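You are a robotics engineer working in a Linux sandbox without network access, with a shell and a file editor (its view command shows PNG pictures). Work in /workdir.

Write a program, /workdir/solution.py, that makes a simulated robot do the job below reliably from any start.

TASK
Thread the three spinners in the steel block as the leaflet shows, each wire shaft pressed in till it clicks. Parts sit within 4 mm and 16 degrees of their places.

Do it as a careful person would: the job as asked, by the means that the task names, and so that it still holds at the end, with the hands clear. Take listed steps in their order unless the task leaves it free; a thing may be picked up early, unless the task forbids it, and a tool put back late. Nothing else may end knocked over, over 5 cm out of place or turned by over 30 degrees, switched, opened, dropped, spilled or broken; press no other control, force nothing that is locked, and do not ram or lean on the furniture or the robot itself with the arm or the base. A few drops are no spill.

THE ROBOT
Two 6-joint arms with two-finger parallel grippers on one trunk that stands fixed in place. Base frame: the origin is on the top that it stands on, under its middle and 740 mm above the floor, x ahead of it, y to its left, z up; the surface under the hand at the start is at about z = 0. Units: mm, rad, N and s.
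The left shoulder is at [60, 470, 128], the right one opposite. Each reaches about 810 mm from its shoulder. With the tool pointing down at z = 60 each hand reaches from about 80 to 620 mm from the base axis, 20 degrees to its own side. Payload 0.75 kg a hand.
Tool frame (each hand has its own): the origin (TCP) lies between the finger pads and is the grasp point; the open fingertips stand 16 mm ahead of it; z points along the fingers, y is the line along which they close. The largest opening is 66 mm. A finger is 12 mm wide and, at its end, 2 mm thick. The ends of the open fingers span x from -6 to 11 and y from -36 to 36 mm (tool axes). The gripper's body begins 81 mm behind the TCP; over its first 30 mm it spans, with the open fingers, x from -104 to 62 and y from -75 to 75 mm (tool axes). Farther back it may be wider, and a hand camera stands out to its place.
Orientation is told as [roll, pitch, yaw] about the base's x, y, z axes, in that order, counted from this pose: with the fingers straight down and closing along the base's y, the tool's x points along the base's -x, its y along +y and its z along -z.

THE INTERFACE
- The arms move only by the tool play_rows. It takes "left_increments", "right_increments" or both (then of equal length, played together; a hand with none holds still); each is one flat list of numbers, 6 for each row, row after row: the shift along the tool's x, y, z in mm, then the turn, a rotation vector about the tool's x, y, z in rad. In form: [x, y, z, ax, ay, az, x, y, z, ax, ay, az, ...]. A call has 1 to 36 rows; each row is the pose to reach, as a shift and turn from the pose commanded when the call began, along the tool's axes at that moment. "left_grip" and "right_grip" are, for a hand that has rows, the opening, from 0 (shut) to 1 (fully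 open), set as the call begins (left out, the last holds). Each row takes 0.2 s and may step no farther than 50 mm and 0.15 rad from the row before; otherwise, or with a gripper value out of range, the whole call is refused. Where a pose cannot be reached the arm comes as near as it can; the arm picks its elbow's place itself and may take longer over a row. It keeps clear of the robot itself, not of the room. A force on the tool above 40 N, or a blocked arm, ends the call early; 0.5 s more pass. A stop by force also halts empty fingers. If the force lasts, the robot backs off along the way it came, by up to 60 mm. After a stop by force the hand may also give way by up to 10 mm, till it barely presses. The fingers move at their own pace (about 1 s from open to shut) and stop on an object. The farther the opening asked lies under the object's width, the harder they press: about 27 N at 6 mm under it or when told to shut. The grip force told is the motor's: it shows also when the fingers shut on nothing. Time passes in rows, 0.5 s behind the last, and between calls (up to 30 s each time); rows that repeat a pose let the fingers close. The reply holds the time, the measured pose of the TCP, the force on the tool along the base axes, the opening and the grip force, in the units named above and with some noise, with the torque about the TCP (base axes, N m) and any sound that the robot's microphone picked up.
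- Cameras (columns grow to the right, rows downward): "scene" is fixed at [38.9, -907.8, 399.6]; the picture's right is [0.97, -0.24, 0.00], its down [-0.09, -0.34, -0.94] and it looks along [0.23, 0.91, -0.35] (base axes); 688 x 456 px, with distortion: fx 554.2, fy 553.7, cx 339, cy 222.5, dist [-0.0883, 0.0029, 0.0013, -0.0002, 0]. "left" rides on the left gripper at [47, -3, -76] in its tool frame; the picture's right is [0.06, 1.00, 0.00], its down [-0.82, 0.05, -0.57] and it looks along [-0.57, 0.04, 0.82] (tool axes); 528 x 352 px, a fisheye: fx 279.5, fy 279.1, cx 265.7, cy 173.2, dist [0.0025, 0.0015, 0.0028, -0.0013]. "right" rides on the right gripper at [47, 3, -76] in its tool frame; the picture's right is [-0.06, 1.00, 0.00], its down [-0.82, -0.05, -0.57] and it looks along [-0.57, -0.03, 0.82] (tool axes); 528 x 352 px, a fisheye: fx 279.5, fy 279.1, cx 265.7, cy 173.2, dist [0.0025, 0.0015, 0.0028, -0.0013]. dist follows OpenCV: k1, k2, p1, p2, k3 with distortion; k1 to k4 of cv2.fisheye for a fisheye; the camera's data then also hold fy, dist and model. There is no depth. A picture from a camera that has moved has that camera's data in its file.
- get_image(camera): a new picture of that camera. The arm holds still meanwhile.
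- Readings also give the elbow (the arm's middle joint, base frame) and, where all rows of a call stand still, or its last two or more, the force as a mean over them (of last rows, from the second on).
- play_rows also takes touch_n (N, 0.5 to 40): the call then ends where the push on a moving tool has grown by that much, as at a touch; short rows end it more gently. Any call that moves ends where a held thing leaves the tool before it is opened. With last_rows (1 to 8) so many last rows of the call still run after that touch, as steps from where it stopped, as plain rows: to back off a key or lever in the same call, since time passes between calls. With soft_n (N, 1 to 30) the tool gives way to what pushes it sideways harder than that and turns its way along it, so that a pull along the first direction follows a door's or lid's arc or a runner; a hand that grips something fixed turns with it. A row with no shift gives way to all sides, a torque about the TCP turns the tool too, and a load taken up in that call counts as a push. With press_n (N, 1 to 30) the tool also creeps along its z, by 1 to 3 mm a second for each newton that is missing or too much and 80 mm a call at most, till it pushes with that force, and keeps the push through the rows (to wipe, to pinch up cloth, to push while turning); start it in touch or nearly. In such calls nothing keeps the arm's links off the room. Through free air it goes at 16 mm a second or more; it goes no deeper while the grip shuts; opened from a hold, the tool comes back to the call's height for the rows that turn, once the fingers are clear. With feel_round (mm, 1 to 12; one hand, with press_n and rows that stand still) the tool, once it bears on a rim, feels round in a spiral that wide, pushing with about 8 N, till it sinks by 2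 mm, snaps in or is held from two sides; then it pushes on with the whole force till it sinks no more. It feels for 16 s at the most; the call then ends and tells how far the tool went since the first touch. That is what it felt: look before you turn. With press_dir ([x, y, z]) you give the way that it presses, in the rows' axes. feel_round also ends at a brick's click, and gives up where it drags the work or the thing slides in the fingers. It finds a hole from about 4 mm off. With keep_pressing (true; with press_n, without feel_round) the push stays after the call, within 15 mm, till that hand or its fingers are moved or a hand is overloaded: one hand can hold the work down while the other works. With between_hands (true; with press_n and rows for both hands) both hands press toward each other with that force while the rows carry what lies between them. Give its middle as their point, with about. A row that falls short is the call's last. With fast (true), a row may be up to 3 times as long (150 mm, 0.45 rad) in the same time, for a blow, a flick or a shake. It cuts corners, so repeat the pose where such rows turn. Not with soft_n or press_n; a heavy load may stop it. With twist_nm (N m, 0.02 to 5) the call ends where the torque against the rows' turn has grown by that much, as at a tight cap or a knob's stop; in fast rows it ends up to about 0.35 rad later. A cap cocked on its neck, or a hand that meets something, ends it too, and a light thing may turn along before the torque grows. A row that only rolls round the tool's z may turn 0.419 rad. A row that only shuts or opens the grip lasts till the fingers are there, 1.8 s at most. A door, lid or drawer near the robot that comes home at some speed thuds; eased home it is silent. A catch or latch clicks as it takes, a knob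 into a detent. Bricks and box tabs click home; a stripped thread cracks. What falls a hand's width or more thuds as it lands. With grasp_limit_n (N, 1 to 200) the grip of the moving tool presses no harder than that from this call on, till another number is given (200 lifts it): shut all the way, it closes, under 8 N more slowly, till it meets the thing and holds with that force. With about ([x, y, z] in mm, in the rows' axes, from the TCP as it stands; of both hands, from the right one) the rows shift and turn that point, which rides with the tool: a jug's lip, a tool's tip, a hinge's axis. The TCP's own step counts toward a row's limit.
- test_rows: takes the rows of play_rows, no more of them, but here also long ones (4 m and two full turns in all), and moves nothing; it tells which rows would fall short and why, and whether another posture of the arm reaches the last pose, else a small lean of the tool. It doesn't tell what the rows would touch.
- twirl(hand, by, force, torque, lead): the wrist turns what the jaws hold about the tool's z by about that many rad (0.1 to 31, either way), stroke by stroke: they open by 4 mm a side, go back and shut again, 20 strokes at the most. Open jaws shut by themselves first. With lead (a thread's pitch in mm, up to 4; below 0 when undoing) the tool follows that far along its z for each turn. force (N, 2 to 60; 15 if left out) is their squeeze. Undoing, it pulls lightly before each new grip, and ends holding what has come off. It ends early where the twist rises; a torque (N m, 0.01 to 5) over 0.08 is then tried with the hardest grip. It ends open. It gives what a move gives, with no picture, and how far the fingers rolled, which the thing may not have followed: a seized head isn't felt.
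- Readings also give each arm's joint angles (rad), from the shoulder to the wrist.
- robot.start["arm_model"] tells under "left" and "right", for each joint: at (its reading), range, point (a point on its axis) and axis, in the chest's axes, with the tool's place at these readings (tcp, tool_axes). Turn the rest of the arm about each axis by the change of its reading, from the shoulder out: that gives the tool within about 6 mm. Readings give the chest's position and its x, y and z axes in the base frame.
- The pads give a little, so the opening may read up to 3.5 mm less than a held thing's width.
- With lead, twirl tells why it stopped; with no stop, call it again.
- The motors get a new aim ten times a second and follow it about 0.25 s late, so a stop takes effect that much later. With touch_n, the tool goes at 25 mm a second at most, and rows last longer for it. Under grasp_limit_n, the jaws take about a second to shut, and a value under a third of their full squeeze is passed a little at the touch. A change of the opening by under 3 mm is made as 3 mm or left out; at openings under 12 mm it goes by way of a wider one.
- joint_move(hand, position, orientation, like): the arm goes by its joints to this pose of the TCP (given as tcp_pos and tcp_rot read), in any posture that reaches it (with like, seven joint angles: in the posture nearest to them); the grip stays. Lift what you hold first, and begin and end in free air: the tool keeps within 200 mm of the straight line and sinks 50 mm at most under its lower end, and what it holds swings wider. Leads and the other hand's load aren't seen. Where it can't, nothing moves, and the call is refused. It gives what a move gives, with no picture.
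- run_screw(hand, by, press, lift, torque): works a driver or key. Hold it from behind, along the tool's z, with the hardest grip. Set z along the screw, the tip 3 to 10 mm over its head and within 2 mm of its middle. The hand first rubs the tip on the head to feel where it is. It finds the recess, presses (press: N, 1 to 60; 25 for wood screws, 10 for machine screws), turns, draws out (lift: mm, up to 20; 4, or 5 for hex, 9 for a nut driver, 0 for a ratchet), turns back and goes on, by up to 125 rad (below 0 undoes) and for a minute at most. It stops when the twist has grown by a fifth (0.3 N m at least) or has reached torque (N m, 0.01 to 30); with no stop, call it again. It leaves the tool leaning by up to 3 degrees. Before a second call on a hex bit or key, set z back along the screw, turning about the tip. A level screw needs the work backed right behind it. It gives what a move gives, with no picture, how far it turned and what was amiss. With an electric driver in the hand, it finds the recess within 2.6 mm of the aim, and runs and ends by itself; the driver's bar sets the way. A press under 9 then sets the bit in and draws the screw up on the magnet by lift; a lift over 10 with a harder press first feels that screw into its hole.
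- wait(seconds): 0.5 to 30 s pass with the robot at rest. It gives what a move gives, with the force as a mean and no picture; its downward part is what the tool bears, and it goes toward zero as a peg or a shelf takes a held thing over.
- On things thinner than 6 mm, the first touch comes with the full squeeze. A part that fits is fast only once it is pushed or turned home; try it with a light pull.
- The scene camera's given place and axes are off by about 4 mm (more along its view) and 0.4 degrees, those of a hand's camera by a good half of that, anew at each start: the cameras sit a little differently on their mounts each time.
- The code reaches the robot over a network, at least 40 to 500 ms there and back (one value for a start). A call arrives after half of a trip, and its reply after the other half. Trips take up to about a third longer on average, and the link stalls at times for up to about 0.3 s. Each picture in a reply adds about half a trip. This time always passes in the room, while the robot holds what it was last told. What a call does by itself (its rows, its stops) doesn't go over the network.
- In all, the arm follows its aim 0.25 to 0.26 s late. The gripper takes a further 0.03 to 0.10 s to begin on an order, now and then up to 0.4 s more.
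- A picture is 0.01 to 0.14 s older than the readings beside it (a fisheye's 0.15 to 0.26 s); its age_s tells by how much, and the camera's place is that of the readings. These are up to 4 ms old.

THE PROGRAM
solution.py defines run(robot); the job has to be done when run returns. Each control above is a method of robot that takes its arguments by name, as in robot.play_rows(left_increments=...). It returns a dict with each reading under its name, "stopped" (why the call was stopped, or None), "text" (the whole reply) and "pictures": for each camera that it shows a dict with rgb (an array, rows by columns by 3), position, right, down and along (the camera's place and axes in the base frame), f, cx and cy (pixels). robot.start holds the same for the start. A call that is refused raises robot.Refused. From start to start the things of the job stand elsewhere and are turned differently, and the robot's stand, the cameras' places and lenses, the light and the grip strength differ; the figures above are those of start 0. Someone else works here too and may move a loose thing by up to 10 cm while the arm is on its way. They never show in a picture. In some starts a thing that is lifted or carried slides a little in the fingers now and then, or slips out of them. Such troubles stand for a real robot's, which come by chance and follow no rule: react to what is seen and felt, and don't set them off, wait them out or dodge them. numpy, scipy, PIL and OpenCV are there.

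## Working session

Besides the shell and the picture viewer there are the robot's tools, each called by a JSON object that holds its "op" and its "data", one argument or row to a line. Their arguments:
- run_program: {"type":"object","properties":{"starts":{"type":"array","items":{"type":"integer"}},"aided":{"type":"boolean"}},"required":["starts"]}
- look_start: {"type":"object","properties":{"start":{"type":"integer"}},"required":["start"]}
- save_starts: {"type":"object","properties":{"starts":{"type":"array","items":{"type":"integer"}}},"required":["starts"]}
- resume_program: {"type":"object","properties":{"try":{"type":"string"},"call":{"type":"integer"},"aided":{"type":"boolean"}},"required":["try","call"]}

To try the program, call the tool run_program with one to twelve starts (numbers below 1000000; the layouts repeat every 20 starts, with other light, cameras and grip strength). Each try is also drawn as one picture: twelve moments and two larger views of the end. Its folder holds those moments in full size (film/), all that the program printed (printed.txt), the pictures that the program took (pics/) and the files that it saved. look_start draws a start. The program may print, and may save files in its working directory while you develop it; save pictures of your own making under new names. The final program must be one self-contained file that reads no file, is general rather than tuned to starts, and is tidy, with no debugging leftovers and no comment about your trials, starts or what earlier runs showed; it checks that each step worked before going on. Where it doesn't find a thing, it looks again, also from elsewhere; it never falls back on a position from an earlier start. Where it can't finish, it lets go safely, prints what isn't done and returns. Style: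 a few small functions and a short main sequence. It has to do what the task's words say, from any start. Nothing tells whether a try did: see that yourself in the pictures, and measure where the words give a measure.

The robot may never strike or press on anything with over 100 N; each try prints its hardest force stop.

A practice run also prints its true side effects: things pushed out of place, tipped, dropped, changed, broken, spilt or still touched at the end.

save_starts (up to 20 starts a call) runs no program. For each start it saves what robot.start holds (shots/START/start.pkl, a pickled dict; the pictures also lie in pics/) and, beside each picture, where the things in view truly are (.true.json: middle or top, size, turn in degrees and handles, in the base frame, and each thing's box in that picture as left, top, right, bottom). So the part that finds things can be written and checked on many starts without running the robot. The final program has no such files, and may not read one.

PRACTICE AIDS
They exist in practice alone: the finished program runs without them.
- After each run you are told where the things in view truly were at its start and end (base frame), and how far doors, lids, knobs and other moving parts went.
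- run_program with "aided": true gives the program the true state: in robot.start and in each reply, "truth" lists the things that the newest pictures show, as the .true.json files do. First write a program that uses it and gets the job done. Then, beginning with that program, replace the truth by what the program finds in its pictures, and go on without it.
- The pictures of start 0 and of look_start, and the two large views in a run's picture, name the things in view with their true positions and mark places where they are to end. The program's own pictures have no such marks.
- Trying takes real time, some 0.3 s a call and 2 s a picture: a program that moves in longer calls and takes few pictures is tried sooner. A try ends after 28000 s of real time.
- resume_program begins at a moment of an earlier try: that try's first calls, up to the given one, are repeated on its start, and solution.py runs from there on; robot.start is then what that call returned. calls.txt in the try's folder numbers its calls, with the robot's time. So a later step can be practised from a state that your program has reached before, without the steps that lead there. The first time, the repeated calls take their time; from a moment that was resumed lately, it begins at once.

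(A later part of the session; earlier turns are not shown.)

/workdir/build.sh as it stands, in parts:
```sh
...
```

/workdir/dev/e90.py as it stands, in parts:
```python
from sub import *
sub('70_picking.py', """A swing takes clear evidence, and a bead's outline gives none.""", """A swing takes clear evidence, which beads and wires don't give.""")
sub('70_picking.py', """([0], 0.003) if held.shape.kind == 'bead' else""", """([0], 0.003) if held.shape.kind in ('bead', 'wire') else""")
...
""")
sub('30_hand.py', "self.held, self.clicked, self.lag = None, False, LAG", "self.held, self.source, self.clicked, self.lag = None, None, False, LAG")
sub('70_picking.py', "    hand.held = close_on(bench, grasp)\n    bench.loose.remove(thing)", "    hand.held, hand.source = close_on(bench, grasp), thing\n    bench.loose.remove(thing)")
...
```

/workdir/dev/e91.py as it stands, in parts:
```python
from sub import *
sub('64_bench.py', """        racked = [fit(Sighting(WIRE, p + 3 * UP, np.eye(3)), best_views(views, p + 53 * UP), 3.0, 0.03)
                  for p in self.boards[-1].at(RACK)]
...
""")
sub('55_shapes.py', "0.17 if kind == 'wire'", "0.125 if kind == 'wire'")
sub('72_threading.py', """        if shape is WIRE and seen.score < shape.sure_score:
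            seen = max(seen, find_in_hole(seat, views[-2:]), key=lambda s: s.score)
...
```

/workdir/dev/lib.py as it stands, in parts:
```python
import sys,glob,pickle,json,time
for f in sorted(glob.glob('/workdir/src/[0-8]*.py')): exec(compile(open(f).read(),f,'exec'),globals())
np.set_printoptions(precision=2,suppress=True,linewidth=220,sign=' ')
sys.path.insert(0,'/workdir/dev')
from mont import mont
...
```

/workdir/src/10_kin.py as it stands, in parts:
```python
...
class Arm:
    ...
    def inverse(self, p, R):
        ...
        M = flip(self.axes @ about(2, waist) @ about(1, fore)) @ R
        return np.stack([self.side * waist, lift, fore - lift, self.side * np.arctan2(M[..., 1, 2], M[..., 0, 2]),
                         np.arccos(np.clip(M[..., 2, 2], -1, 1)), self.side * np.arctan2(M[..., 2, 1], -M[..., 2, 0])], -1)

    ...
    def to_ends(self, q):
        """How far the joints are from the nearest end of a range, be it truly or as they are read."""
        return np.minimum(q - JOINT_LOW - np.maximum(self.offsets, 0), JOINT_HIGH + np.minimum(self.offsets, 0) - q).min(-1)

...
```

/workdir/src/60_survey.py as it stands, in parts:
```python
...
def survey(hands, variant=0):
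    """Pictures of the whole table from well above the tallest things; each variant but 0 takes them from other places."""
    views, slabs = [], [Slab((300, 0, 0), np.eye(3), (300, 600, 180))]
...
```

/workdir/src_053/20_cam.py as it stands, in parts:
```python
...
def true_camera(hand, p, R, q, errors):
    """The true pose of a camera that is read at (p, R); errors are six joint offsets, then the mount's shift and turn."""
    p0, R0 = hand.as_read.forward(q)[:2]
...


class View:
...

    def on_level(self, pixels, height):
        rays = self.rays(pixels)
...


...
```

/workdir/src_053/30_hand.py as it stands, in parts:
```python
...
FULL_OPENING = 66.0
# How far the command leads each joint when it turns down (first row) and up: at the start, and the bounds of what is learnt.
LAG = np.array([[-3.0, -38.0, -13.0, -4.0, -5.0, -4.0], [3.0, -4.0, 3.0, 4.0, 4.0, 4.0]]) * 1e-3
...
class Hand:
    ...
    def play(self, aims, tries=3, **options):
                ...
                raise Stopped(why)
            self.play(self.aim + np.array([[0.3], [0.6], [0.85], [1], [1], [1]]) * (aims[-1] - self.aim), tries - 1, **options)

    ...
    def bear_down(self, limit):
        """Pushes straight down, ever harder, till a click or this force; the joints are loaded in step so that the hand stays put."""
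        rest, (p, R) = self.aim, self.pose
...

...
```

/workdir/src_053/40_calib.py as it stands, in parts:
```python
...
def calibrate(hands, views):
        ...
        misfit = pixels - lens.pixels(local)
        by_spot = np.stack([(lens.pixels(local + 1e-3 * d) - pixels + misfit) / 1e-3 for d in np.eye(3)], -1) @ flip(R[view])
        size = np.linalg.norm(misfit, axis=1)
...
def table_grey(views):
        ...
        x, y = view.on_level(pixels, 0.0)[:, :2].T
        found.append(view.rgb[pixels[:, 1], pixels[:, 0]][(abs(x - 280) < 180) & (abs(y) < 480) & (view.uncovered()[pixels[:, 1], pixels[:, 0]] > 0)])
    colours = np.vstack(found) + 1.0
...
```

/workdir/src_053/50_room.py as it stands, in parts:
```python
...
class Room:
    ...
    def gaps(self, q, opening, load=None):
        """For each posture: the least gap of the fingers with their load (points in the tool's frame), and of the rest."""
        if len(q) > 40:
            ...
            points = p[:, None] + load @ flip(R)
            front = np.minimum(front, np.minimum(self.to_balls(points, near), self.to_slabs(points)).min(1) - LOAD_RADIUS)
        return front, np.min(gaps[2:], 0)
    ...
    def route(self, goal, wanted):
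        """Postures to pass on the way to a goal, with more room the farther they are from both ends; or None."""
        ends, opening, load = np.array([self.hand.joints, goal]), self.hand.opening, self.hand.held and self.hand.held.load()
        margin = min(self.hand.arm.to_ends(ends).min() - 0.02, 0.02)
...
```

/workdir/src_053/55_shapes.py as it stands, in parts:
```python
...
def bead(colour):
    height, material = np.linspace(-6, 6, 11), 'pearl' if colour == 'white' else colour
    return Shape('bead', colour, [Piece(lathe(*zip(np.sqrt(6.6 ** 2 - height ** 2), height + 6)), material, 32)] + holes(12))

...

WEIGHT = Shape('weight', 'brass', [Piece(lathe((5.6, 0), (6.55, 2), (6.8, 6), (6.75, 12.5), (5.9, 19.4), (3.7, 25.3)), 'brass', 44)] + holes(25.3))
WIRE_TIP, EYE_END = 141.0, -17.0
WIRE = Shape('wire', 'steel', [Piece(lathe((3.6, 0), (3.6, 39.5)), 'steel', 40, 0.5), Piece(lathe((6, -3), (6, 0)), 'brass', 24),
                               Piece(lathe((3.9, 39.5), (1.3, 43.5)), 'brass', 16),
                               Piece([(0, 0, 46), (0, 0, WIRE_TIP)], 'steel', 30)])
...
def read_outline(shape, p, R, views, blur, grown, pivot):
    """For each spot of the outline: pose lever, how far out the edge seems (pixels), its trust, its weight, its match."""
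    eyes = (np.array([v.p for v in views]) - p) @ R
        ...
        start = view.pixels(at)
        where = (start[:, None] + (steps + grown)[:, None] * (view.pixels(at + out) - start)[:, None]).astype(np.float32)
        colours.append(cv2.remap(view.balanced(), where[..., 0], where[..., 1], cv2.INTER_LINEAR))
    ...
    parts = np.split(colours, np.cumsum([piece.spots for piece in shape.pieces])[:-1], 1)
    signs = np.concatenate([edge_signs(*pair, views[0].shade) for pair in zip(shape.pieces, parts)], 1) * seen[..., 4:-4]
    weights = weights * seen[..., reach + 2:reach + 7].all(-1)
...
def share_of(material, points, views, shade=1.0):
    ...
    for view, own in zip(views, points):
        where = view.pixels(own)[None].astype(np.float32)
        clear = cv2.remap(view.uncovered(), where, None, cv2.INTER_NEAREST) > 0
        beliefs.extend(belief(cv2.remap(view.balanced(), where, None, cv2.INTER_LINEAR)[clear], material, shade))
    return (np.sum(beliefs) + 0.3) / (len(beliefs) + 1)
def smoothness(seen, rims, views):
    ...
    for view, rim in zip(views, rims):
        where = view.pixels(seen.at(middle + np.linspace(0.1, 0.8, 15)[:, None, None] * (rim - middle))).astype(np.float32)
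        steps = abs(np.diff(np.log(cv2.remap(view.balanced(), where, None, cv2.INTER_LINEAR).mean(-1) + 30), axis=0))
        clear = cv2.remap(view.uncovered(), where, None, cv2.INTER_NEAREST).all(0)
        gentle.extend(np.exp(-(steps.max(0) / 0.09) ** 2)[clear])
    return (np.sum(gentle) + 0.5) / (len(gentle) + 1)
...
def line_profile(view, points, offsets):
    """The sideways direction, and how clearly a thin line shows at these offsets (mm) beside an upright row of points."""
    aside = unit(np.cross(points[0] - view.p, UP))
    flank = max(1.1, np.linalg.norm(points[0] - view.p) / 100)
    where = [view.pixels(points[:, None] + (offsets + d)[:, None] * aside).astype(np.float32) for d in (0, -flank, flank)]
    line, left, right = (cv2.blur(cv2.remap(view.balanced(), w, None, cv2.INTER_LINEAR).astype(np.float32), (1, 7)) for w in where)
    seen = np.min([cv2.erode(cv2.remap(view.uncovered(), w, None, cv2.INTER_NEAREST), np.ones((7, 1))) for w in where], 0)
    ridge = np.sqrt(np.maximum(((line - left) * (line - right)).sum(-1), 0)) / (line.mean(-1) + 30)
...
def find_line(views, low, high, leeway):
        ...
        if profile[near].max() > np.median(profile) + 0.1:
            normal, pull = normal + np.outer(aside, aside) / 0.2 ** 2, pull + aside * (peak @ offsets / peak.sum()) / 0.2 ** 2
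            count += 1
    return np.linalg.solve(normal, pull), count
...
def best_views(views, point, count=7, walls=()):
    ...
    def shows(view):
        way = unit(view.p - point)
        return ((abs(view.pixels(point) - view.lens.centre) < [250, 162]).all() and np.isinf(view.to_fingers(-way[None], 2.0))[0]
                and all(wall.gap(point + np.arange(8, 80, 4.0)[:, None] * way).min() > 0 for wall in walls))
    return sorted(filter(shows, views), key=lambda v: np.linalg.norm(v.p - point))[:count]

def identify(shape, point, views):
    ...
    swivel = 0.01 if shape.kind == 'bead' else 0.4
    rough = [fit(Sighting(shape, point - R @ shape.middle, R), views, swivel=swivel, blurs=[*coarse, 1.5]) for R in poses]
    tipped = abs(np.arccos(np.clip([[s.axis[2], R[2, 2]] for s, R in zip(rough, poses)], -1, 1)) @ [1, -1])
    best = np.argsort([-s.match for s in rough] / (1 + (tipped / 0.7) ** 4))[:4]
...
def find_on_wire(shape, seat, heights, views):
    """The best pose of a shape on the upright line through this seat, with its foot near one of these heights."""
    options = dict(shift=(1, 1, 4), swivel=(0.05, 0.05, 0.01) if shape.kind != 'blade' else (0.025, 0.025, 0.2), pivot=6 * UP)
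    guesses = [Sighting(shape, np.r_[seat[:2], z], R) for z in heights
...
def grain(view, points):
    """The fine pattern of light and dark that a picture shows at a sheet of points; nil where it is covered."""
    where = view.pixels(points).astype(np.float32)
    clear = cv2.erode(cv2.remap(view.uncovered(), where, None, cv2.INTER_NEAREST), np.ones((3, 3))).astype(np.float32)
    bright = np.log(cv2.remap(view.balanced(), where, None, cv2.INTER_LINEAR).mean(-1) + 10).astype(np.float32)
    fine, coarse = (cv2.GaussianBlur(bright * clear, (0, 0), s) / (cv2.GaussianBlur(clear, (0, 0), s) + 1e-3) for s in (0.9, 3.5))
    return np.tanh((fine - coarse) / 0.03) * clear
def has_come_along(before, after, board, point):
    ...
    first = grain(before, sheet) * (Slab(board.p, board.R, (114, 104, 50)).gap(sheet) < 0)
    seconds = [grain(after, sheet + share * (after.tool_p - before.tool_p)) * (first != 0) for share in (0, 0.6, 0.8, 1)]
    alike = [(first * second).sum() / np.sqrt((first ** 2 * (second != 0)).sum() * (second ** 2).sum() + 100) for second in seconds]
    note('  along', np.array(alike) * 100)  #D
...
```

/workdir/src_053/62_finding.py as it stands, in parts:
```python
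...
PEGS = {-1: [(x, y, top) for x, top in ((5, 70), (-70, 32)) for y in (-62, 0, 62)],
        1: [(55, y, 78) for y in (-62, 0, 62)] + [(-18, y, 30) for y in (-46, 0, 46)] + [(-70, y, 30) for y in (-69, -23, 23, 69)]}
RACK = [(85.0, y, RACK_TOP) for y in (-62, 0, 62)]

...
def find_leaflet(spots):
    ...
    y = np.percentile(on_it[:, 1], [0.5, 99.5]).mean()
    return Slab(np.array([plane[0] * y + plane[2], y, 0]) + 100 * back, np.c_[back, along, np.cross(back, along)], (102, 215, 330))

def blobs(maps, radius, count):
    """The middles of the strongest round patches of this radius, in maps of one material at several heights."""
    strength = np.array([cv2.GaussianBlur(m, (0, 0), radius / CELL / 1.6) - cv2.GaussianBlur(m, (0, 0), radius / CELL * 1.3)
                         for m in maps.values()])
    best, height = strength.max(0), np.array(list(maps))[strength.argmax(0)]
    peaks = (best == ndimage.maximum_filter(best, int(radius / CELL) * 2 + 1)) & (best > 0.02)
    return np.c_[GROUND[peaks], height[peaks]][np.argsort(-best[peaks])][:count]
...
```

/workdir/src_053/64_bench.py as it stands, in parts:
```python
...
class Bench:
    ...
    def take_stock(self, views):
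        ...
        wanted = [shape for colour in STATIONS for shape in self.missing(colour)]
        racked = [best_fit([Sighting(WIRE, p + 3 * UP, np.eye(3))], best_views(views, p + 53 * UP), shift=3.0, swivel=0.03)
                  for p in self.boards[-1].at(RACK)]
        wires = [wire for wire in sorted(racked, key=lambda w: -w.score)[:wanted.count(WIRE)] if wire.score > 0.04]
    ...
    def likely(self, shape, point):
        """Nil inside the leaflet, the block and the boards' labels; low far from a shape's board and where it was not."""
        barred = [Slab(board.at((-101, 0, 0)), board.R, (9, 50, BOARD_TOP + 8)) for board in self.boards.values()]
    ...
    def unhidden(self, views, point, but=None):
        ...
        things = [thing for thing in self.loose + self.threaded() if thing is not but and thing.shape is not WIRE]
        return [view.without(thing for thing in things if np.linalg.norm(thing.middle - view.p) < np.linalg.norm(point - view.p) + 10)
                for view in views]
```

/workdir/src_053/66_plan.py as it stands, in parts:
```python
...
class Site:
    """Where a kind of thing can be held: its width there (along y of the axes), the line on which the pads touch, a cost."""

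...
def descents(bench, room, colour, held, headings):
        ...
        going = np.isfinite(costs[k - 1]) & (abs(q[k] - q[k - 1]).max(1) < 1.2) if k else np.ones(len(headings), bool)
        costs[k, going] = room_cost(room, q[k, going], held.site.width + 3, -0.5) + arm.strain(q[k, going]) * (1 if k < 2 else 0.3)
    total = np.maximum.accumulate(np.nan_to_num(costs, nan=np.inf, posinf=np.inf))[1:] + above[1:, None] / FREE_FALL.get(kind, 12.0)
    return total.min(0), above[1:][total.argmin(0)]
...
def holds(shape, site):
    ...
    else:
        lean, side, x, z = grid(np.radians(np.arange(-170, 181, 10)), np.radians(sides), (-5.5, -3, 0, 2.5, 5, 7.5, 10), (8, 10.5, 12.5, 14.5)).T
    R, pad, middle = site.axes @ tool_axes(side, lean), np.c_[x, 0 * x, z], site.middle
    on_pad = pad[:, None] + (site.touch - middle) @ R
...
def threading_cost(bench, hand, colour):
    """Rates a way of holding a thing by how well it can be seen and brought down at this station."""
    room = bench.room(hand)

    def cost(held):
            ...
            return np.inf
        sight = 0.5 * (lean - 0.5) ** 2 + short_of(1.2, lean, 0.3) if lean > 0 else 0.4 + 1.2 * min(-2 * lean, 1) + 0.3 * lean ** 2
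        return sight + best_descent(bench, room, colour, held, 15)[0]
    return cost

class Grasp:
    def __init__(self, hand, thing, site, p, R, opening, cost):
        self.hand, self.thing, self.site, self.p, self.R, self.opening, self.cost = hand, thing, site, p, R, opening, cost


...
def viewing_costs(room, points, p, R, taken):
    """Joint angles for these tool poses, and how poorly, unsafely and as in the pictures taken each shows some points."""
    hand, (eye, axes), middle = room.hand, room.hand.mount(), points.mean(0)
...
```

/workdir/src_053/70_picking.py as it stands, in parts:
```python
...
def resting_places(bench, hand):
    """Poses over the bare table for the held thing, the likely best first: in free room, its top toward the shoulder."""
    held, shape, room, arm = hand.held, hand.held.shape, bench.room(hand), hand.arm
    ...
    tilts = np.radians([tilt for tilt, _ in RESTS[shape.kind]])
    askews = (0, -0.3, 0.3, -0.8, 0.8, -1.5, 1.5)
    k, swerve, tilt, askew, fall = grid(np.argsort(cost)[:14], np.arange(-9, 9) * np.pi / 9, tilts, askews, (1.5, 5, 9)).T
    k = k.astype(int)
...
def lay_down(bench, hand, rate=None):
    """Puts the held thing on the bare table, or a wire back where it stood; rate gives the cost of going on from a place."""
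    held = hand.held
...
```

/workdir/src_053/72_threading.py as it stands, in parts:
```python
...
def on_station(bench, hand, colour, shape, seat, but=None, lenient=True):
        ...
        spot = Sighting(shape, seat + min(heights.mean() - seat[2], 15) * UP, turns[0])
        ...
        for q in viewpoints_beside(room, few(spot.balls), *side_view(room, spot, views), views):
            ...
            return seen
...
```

```bash
cd /workdir && rm -rf /tmp/src_before && cp -r src /tmp/src_before && cd dev && cat > /tmp/wrap1.py <<'E'
import sys; sys.path.insert(0,'/workdir/dev')
from sub import *
sub('10_kin.py','''        return np.stack([self.side * waist, lift, fore - lift, self.side * np.arctan2(M[..., 1, 2], M[..., 0, 2]),
                         np.arccos(np.clip(M[..., 2, 2], -1, 1)), self.side * np.arctan2(M[..., 2, 1], -M[..., 2, 0])], -1)''',
'''        roll, spin = np.arctan2(M[..., 1, 2], M[..., 0, 2]), np.arctan2(M[..., 2, 1], -M[..., 2, 0])
        bend = np.arccos(np.clip(M[..., 2, 2], -1, 1))
        return np.stack([self.side * waist, lift, fore - lift, self.side * roll, bend, self.side * spin], -1)''')
sub('10_kin.py','''        return np.minimum(q - JOINT_LOW - np.maximum(self.offsets, 0), JOINT_HIGH + np.minimum(self.offsets, 0) - q).min(-1)''',
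'''        low, high = JOINT_LOW + np.maximum(self.offsets, 0), JOINT_HIGH + np.minimum(self.offsets, 0)
        return np.minimum(q - low, high - q).min(-1)''')
sub('20_cam.py','''"""The true pose of a camera that is read at (p, R); errors are six joint offsets, then the mount's shift and turn."""''',
'''"""The true pose of a camera read at (p, R); errors are six joint offsets, then the mount's shift and turn."""''')
sub('20_cam.py','''    def on_level(self, pixels, height):''','''    def sample(self, points):
        """The balanced colours at a sheet of points, and one where they aren't covered."""
        where = self.pixels(points).astype(np.float32)
        return (cv2.remap(self.balanced(), where, None, cv2.INTER_LINEAR),
                cv2.remap(self.uncovered(), where, None, cv2.INTER_NEAREST))

    def on_level(self, pixels, height):''')
sub('30_hand.py','''# How far the command leads each joint when it turns down (first row) and up: at the start, and the bounds of what is learnt.''',
'''# How far the command leads each joint when it turns down (first row) and up, and by how much that may be relearnt.''')
sub('30_hand.py','''            self.play(self.aim + np.array([[0.3], [0.6], [0.85], [1], [1], [1]]) * (aims[-1] - self.aim), tries - 1, **options)''',
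'''            shares = np.array([0.3, 0.6, 0.85, 1, 1, 1])[:, None]
            self.play(self.aim + shares * (aims[-1] - self.aim), tries - 1, **options)''')
sub('30_hand.py','''"""Pushes straight down, ever harder, till a click or this force; the joints are loaded in step so that the hand stays put."""''',
'''"""Pushes straight down till a click or this force, loading the joints in step so that the hand stays put."""''')
sub('40_calib.py','''        by_spot = np.stack([(lens.pixels(local + 1e-3 * d) - pixels + misfit) / 1e-3 for d in np.eye(3)], -1) @ flip(R[view])''',
'''        by_local = np.stack([(lens.pixels(local + 1e-3 * d) - pixels + misfit) / 1e-3 for d in np.eye(3)], -1)
        by_spot = by_local @ flip(R[view])''')
sub('40_calib.py','''        found.append(view.rgb[pixels[:, 1], pixels[:, 0]][(abs(x - 280) < 180) & (abs(y) < 480) & (view.uncovered()[pixels[:, 1], pixels[:, 0]] > 0)])''',
'''        at = pixels[:, 1], pixels[:, 0]
        found.append(view.rgb[at][(abs(x - 280) < 180) & (abs(y) < 480) & (view.uncovered()[at] > 0)])''')
sub('50_room.py','''"""For each posture: the least gap of the fingers with their load (points in the tool's frame), and of the rest."""''',
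'''"""For each posture: the least gap of the fingers with their load (in the tool's frame), and of the rest."""''')
sub('50_room.py','''            front = np.minimum(front, np.minimum(self.to_balls(points, near), self.to_slabs(points)).min(1) - LOAD_RADIUS)''',
'''            gap = np.minimum(self.to_balls(points, near), self.to_slabs(points))
            front = np.minimum(front, gap.min(1) - LOAD_RADIUS)''')
sub('50_room.py','''        ends, opening, load = np.array([self.hand.joints, goal]), self.hand.opening, self.hand.held and self.hand.held.load()''',
'''        ends, opening = np.array([self.hand.joints, goal]), self.hand.opening
        load = self.hand.held and self.hand.held.load()''')
f='55_shapes.py'
sub(f,'''    return Shape('bead', colour, [Piece(lathe(*zip(np.sqrt(6.6 ** 2 - height ** 2), height + 6)), material, 32)] + holes(12))''',
'''    ball = lathe(*zip(np.sqrt(6.6 ** 2 - height ** 2), height + 6))
    return Shape('bead', colour, [Piece(ball, material, 32)] + holes(12))''')
sub(f,'''WEIGHT = Shape('weight', 'brass', [Piece(lathe((5.6, 0), (6.55, 2), (6.8, 6), (6.75, 12.5), (5.9, 19.4), (3.7, 25.3)), 'brass', 44)] + holes(25.3))''',
'''BULLET = lathe((5.6, 0), (6.55, 2), (6.8, 6), (6.75, 12.5), (5.9, 19.4), (3.7, 25.3))
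WEIGHT = Shape('weight', 'brass', [Piece(BULLET, 'brass', 44)] + holes(25.3))''')
sub(f,'''WIRE = Shape('wire', 'steel', [Piece(lathe((3.6, 0), (3.6, 39.5)), 'steel', 40, 0.5), Piece(lathe((6, -3), (6, 0)), 'brass', 24),''',
'''WIRE = Shape('wire', 'steel', [Piece(lathe((3.6, 0), (3.6, 39.5)), 'steel', 40, 0.5),
                               Piece(lathe((6, -3), (6, 0)), 'brass', 24),''')
sub(f,'''"""For each spot of the outline: pose lever, how far out the edge seems (pixels), its trust, its weight, its match."""''',
'''"""For each spot of the outline: pose lever, how far out the edge seems (pixels), its trust, weight and match."""''')
sub(f,'''        where = (start[:, None] + (steps + grown)[:, None] * (view.pixels(at + out) - start)[:, None]).astype(np.float32)''',
'''        outward = view.pixels(at + out) - start
        where = (start[:, None] + (steps + grown)[:, None] * outward[:, None]).astype(np.float32)''')
sub(f,'''    signs = np.concatenate([edge_signs(*pair, views[0].shade) for pair in zip(shape.pieces, parts)], 1) * seen[..., 4:-4]''',
'''    signs = np.hstack([edge_signs(*pair, views[0].shade) for pair in zip(shape.pieces, parts)]) * seen[..., 4:-4]''')
sub(f,'''        where = view.pixels(own)[None].astype(np.float32)
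        clear = cv2.remap(view.uncovered(), where, None, cv2.INTER_NEAREST) > 0
        beliefs.extend(belief(cv2.remap(view.balanced(), where, None, cv2.INTER_LINEAR)[clear], material, shade))''',
'''        colours, clear = view.sample(own[None])
        beliefs.extend(belief(colours[clear > 0], material, shade))''')
sub(f,'''        where = view.pixels(seen.at(middle + np.linspace(0.1, 0.8, 15)[:, None, None] * (rim - middle))).astype(np.float32)
        steps = abs(np.diff(np.log(cv2.remap(view.balanced(), where, None, cv2.INTER_LINEAR).mean(-1) + 30), axis=0))
        clear = cv2.remap(view.uncovered(), where, None, cv2.INTER_NEAREST).all(0)
        gentle.extend(np.exp(-(steps.max(0) / 0.09) ** 2)[clear])''',
'''        colours, clear = view.sample(seen.at(middle + np.linspace(0.1, 0.8, 15)[:, None, None] * (rim - middle)))
        steps = abs(np.diff(np.log(colours.mean(-1) + 30), axis=0))
        gentle.extend(np.exp(-(steps.max(0) / 0.09) ** 2)[clear.all(0)])''')
sub(f,'''"""The sideways direction, and how clearly a thin line shows at these offsets (mm) beside an upright row of points."""''',
'''"""The sideways direction, and how clearly a thin line shows at these offsets beside an upright row of points."""''')
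sub(f,'''    where = [view.pixels(points[:, None] + (offsets + d)[:, None] * aside).astype(np.float32) for d in (0, -flank, flank)]
    line, left, right = (cv2.blur(cv2.remap(view.balanced(), w, None, cv2.INTER_LINEAR).astype(np.float32), (1, 7)) for w in where)
    seen = np.min([cv2.erode(cv2.remap(view.uncovered(), w, None, cv2.INTER_NEAREST), np.ones((7, 1))) for w in where], 0)''',
'''    samples = [view.sample(points[:, None] + (offsets + d)[:, None] * aside) for d in (0, -flank, flank)]
    line, left, right = (cv2.blur(colours.astype(np.float32), (1, 7)) for colours, _ in samples)
    seen = np.min([cv2.erode(clear, np.ones((7, 1))) for _, clear in samples], 0)''')
sub(f,'''            normal, pull = normal + np.outer(aside, aside) / 0.2 ** 2, pull + aside * (peak @ offsets / peak.sum()) / 0.2 ** 2
''','''            normal += np.outer(aside, aside) / 0.2 ** 2
            pull += aside * (peak @ offsets / peak.sum()) / 0.2 ** 2
''')
sub(f,'''        return ((abs(view.pixels(point) - view.lens.centre) < [250, 162]).all() and np.isinf(view.to_fingers(-way[None], 2.0))[0]
''','''        return ((abs(view.pixels(point) - view.lens.centre) < [250, 162]).all()
                and np.isinf(view.to_fingers(-way[None], 2.0))[0]
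''')
sub(f,'''    rough = [fit(Sighting(shape, point - R @ shape.middle, R), views, swivel=swivel, blurs=[*coarse, 1.5]) for R in poses]''',
'''    rough = [fit(Sighting(shape, point - R @ shape.middle, R), views, swivel=swivel, blurs=[*coarse, 1.5])
             for R in poses]''')
sub(f,'''    options = dict(shift=(1, 1, 4), swivel=(0.05, 0.05, 0.01) if shape.kind != 'blade' else (0.025, 0.025, 0.2), pivot=6 * UP)''',
'''    swivel = (0.025, 0.025, 0.2) if shape.kind == 'blade' else (0.05, 0.05, 0.01)
    options = dict(shift=(1, 1, 4), swivel=swivel, pivot=6 * UP)''')
sub(f,'''    where = view.pixels(points).astype(np.float32)
    clear = cv2.erode(cv2.remap(view.uncovered(), where, None, cv2.INTER_NEAREST), np.ones((3, 3))).astype(np.float32)
    bright = np.log(cv2.remap(view.balanced(), where, None, cv2.INTER_LINEAR).mean(-1) + 10).astype(np.float32)
    fine, coarse = (cv2.GaussianBlur(bright * clear, (0, 0), s) / (cv2.GaussianBlur(clear, (0, 0), s) + 1e-3) for s in (0.9, 3.5))''',
'''    colours, clear = view.sample(points)
    clear = cv2.erode(clear, np.ones((3, 3))).astype(np.float32)
    bright = np.log(colours.mean(-1) + 10).astype(np.float32)
    fine, coarse = (cv2.GaussianBlur(bright * clear, (0, 0), s) / (cv2.GaussianBlur(clear, (0, 0), s) + 1e-3)
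                    for s in (0.9, 3.5))''')
sub(f,'''    seconds = [grain(after, sheet + share * (after.tool_p - before.tool_p)) * (first != 0) for share in (0, 0.6, 0.8, 1)]
    alike = [(first * second).sum() / np.sqrt((first ** 2 * (second != 0)).sum() * (second ** 2).sum() + 100) for second in seconds]''',
'''    move = after.tool_p - before.tool_p
    seconds = [grain(after, sheet + share * move) * (first != 0) for share in (0, 0.6, 0.8, 1)]
    alike = [(first * second).sum() / np.sqrt((first ** 2 * (second != 0)).sum() * (second ** 2).sum() + 100)
             for second in seconds]''')
sub('60_survey.py','''"""Pictures of the whole table from well above the tallest things; each variant but 0 takes them from other places."""''',
'''"""Pictures of the whole table from well above the tallest things; each variant takes them from other places."""''')
f='62_finding.py'
sub(f,'''        where = view.pixels(points).astype(np.float32)
        colours = cv2.remap(view.balanced(), where[..., 0], where[..., 1], cv2.INTER_LINEAR)
        weight = cv2.remap(view.uncovered(), where[..., 0], where[..., 1], cv2.INTER_NEAREST) * np.minimum(
            (view.p[2] - height) / np.linalg.norm(points - view.p, axis=-1) + 0.1, 1) ** 4''',
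'''        colours, clear = view.sample(points)
        weight = clear * np.minimum((view.p[2] - height) / np.linalg.norm(points - view.p, axis=-1) + 0.1, 1) ** 4''')
sub(f,'''        1: [(55, y, 78) for y in (-62, 0, 62)] + [(-18, y, 30) for y in (-46, 0, 46)] + [(-70, y, 30) for y in (-69, -23, 23, 69)]}''',
'''        1: [(55, y, 78) for y in (-62, 0, 62)] + [(-18, y, 30) for y in (-46, 0, 46)]
        + [(-70, y, 30) for y in (-69, -23, 23, 69)]}''')
sub(f,'''    return Slab(np.array([plane[0] * y + plane[2], y, 0]) + 100 * back, np.c_[back, along, np.cross(back, along)], (102, 215, 330))''',
'''    foot = np.array([plane[0] * y + plane[2], y, 0])
    return Slab(foot + 100 * back, np.c_[back, along, np.cross(back, along)], (102, 215, 330))''')
sub(f,'''    strength = np.array([cv2.GaussianBlur(m, (0, 0), radius / CELL / 1.6) - cv2.GaussianBlur(m, (0, 0), radius / CELL * 1.3)
                         for m in maps.values()])
    best, height = strength.max(0), np.array(list(maps))[strength.argmax(0)]
    peaks = (best == ndimage.maximum_filter(best, int(radius / CELL) * 2 + 1)) & (best > 0.02)''',
'''    cells = radius / CELL
    strength = np.array([cv2.GaussianBlur(m, (0, 0), cells / 1.6) - cv2.GaussianBlur(m, (0, 0), cells * 1.3)
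                         for m in maps.values()])
    best, height = strength.max(0), np.array(list(maps))[strength.argmax(0)]
    peaks = (best == ndimage.maximum_filter(best, int(cells) * 2 + 1)) & (best > 0.02)''')
f='64_bench.py'
sub(f,'''        racked = [best_fit([Sighting(WIRE, p + 3 * UP, np.eye(3))], best_views(views, p + 53 * UP), shift=3.0, swivel=0.03)
                  for p in self.boards[-1].at(RACK)]''',
'''        guesses = [Sighting(WIRE, p + 3 * UP, np.eye(3)) for p in self.boards[-1].at(RACK)]
        racked = [best_fit([guess], best_views(views, guess.at(50 * UP)), shift=3.0, swivel=0.03) for guess in guesses]''')
sub(f,'''"""Nil inside the leaflet, the block and the boards' labels; low far from a shape's board and where it was not."""''',
'''"""Nil in the leaflet, the block and the boards' labels; low far from a shape's board and where it was not."""''')
sub(f,'''        return [view.without(thing for thing in things if np.linalg.norm(thing.middle - view.p) < np.linalg.norm(point - view.p) + 10)
                for view in views]''',
'''        reaches = [np.linalg.norm(point - view.p) + 10 for view in views]
        return [view.without(thing for thing in things if np.linalg.norm(thing.middle - view.p) < reach)
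                for view, reach in zip(views, reaches)]''')
f='66_plan.py'
sub(f,'''"""Where a kind of thing can be held: its width there (along y of the axes), the line on which the pads touch, a cost."""''',
'''"""Where a kind of thing can be held: its width there (along y of the axes), the line the pads touch, a cost."""''')
sub(f,'''        costs[k, going] = room_cost(room, q[k, going], held.site.width + 3, -0.5) + arm.strain(q[k, going]) * (1 if k < 2 else 0.3)
    total = np.maximum.accumulate(np.nan_to_num(costs, nan=np.inf, posinf=np.inf))[1:] + above[1:, None] / FREE_FALL.get(kind, 12.0)''',
'''        strain = arm.strain(q[k, going]) * (1 if k < 2 else 0.3)
        costs[k, going] = room_cost(room, q[k, going], held.site.width + 3, -0.5) + strain
    worst = np.maximum.accumulate(np.nan_to_num(costs, nan=np.inf, posinf=np.inf))
    total = worst[1:] + above[1:, None] / FREE_FALL.get(kind, 12.0)''')
sub(f,'''        lean, side, x, z = grid(np.radians(np.arange(-170, 181, 10)), np.radians(sides), (-5.5, -3, 0, 2.5, 5, 7.5, 10), (8, 10.5, 12.5, 14.5)).T''',
'''        lean, side, x, z = grid(np.radians(np.arange(-170, 181, 10)), np.radians(sides),
                                (-5.5, -3, 0, 2.5, 5, 7.5, 10), (8, 10.5, 12.5, 14.5)).T''')
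sub(f,'''        sight = 0.5 * (lean - 0.5) ** 2 + short_of(1.2, lean, 0.3) if lean > 0 else 0.4 + 1.2 * min(-2 * lean, 1) + 0.3 * lean ** 2
''','''        if lean > 0:
            sight = 0.5 * (lean - 0.5) ** 2 + short_of(1.2, lean, 0.3)
        else:
            sight = 0.4 + 1.2 * min(-2 * lean, 1) + 0.3 * lean ** 2
''')
sub(f,'''        self.hand, self.thing, self.site, self.p, self.R, self.opening, self.cost = hand, thing, site, p, R, opening, cost''',
'''        self.hand, self.thing, self.site = hand, thing, site
        self.p, self.R, self.opening, self.cost = p, R, opening, cost''')
sub(f,'''class Grasp:
''','''class Grasp:
    """A way to take a thing: the tool's pose, the opening on the way in, and a cost."""

''')
sub(f,'''"""Joint angles for these tool poses, and how poorly, unsafely and as in the pictures taken each shows some points."""''',
'''"""Joint angles for these tool poses, and the cost of a poor, unsafe or repeated view of some points from each."""''')
f='70_picking.py'
sub(f,'''        room = bench.room(hand)
        views += room.pictures_from(viewpoints_beside(room, few(thing.balls), grasp.p - grasp.R @ (10, 0, 32), grasp.R, views))''',
'''        room, behind = bench.room(hand), grasp.p - grasp.R @ (10, 0, 32)
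        views += room.pictures_from(viewpoints_beside(room, few(thing.balls), behind, grasp.R, views))''')
sub(f,'''"""Poses over the bare table for the held thing, the likely best first: in free room, its top toward the shoulder."""''',
'''"""Poses on the bare table for the held thing, the likely best first: in free room, its top to the shoulder."""''')
sub(f,'''    askews = (0, -0.3, 0.3, -0.8, 0.8, -1.5, 1.5)
    k, swerve, tilt, askew, fall = grid(np.argsort(cost)[:14], np.arange(-9, 9) * np.pi / 9, tilts, askews, (1.5, 5, 9)).T''',
'''    swerves, askews = np.arange(-9, 9) * np.pi / 9, (0, -0.3, 0.3, -0.8, 0.8, -1.5, 1.5)
    k, swerve, tilt, askew, fall = grid(np.argsort(cost)[:14], swerves, tilts, askews, (1.5, 5, 9)).T''')
sub(f,'''"""Puts the held thing on the bare table, or a wire back where it stood; rate gives the cost of going on from a place."""''',
'''"""Puts the held thing on the bare table, or a wire back where it stood; rate gives the cost of a place."""''')
f='72_threading.py'
sub(f,'''        room.balls = np.vstack([room.balls, rod(spot.p, np.r_[seat[:2], top + 5], 6)] + [Sighting(shape, seat, R).balls[::3] for R in turns])''',
'''        sweep = [Sighting(shape, seat, R).balls[::3] for R in turns]
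        room.balls = np.vstack([room.balls, rod(spot.p, np.r_[seat[:2], top + 5], 6), *sweep])''')
sub(f,'''        if (aside < 12 if shape is WIRE else aside < 7 and seen.p[2] < top + 3) and seen.score > share * shape.sure_score:''',
'''        there = aside < 12 if shape is WIRE else aside < 7 and seen.p[2] < top + 3
        if there and seen.score > share * shape.sure_score:''')
sub(f,'''"""The postures that turn a held blade about its wire toward its heading, as far as there is room, and what is left."""''',
'''"""Postures that turn a held blade on its wire toward its heading, as far as there is room, and what is left."""''')
sub(f,'''        cost = arm.strain(q[:count]) + np.maximum(*(room_cost(room, at[:count], held.site.width + 8, -1.0) for at in (q, back)))
''','''        tight = [room_cost(room, at[:count], held.site.width + 8, -1.0) for at in (q, back)]
        cost = arm.strain(q[:count]) + np.maximum(*tight)
''')
sub(f,'''    seen = on_station(bench, hand, colour, thing.shape, seat_of(bench, colour, bench.stacks[colour].index(thing)), but=thing)''',
'''    seat = seat_of(bench, colour, bench.stacks[colour].index(thing))
    seen = on_station(bench, hand, colour, thing.shape, seat, but=thing)''')
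E
python3 /tmp/wrap1.py; cd ..; cat src/[0-9]*.py | grep -v '#D$' | awk 'length>120 {print length": "$0}'; ./build.sh; python3 -m pyflakes solution.py 2>&1 | head
cat > dev/t98.py <<'E'
import sys,os,glob,pickle,numpy as np
src=sys.argv[1]
code=open('/workdir/dev/lib.py').read().replace('/workdir/src/',src+'/'); exec(code)
out=[]
b,D=resurvey('047_start193')
out+=[(str(x.shape),x.p,x.R,x.score) for x in b.loose]+[('block',b.block.p,b.block.R,0)]
out.append(('grey',table_grey([D['view'](n) for n in range(14)]),0,0))
for k,f in enumerate(D['fits']):
    if f['views'] and f['word'].strip().startswith(('target','on station')) and k%3==0:
        s,V=D['fitted'](k)
        if s.shape.kind=='tip': out.append(('tip',*find_line(V,s.shape.points[0],s.shape.points[1],1.5),0))
        elif s.shape.kind!='hole': x=find_on_wire(s.shape,s.p,[s.p[2]],b.unhidden(V,s.middle)); out.append((str(s.shape),x.p,x.R,x.score))
out.append(('grain',grain(D['view'](3),grid(np.arange(200,300.),np.arange(0,100.),0).reshape(100,100,3)),0,0))
pickle.dump(out,open('/tmp/cmp_%s.pkl'%os.path.basename(src),'wb')); print(len(out))
E
export OPENBLAS_NUM_THREADS=1; cd dev; (python3 t98.py /tmp/src_before | tail -1) & python3 t98.py /workdir/src | tail -1; wait; python3 -c "
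import pickle,numpy as np
a,b=(pickle.load(open('/tmp/cmp_%s.pkl'%n,'rb')) for n in ('src','src_before'))
print(max(np.max(abs(np.array(u)-np.array(v))) for x,y in zip(a,b) for u,v in zip(x[1:],y[1:])), len(a),len(b))"
```

```text
2260 solution.py
python3.13: No module named pyflakes
34
34
0.0 34 34
```

```bash
cd /workdir && export OPENBLAS_NUM_THREADS=1 && ./build.sh dev/m9.py && cd dev && ((timeout 560 python3 dry.py 0 4 10 2>&1 | tail -12) & (timeout 560 python3 dry.py 1 7 11 2>&1 | tail -12); wait)
```

```text
2363 solution.py
1 89s calls 644 pics 194 t 1503
7 126s calls 720 pics 208 t 1716
11 95s calls 651 pics 193 t 1533
0 132s calls 699 pics 205 t 1667
4 115s calls 685 pics 201 t 1650
10 114s calls 720 pics 207 t 1690
```

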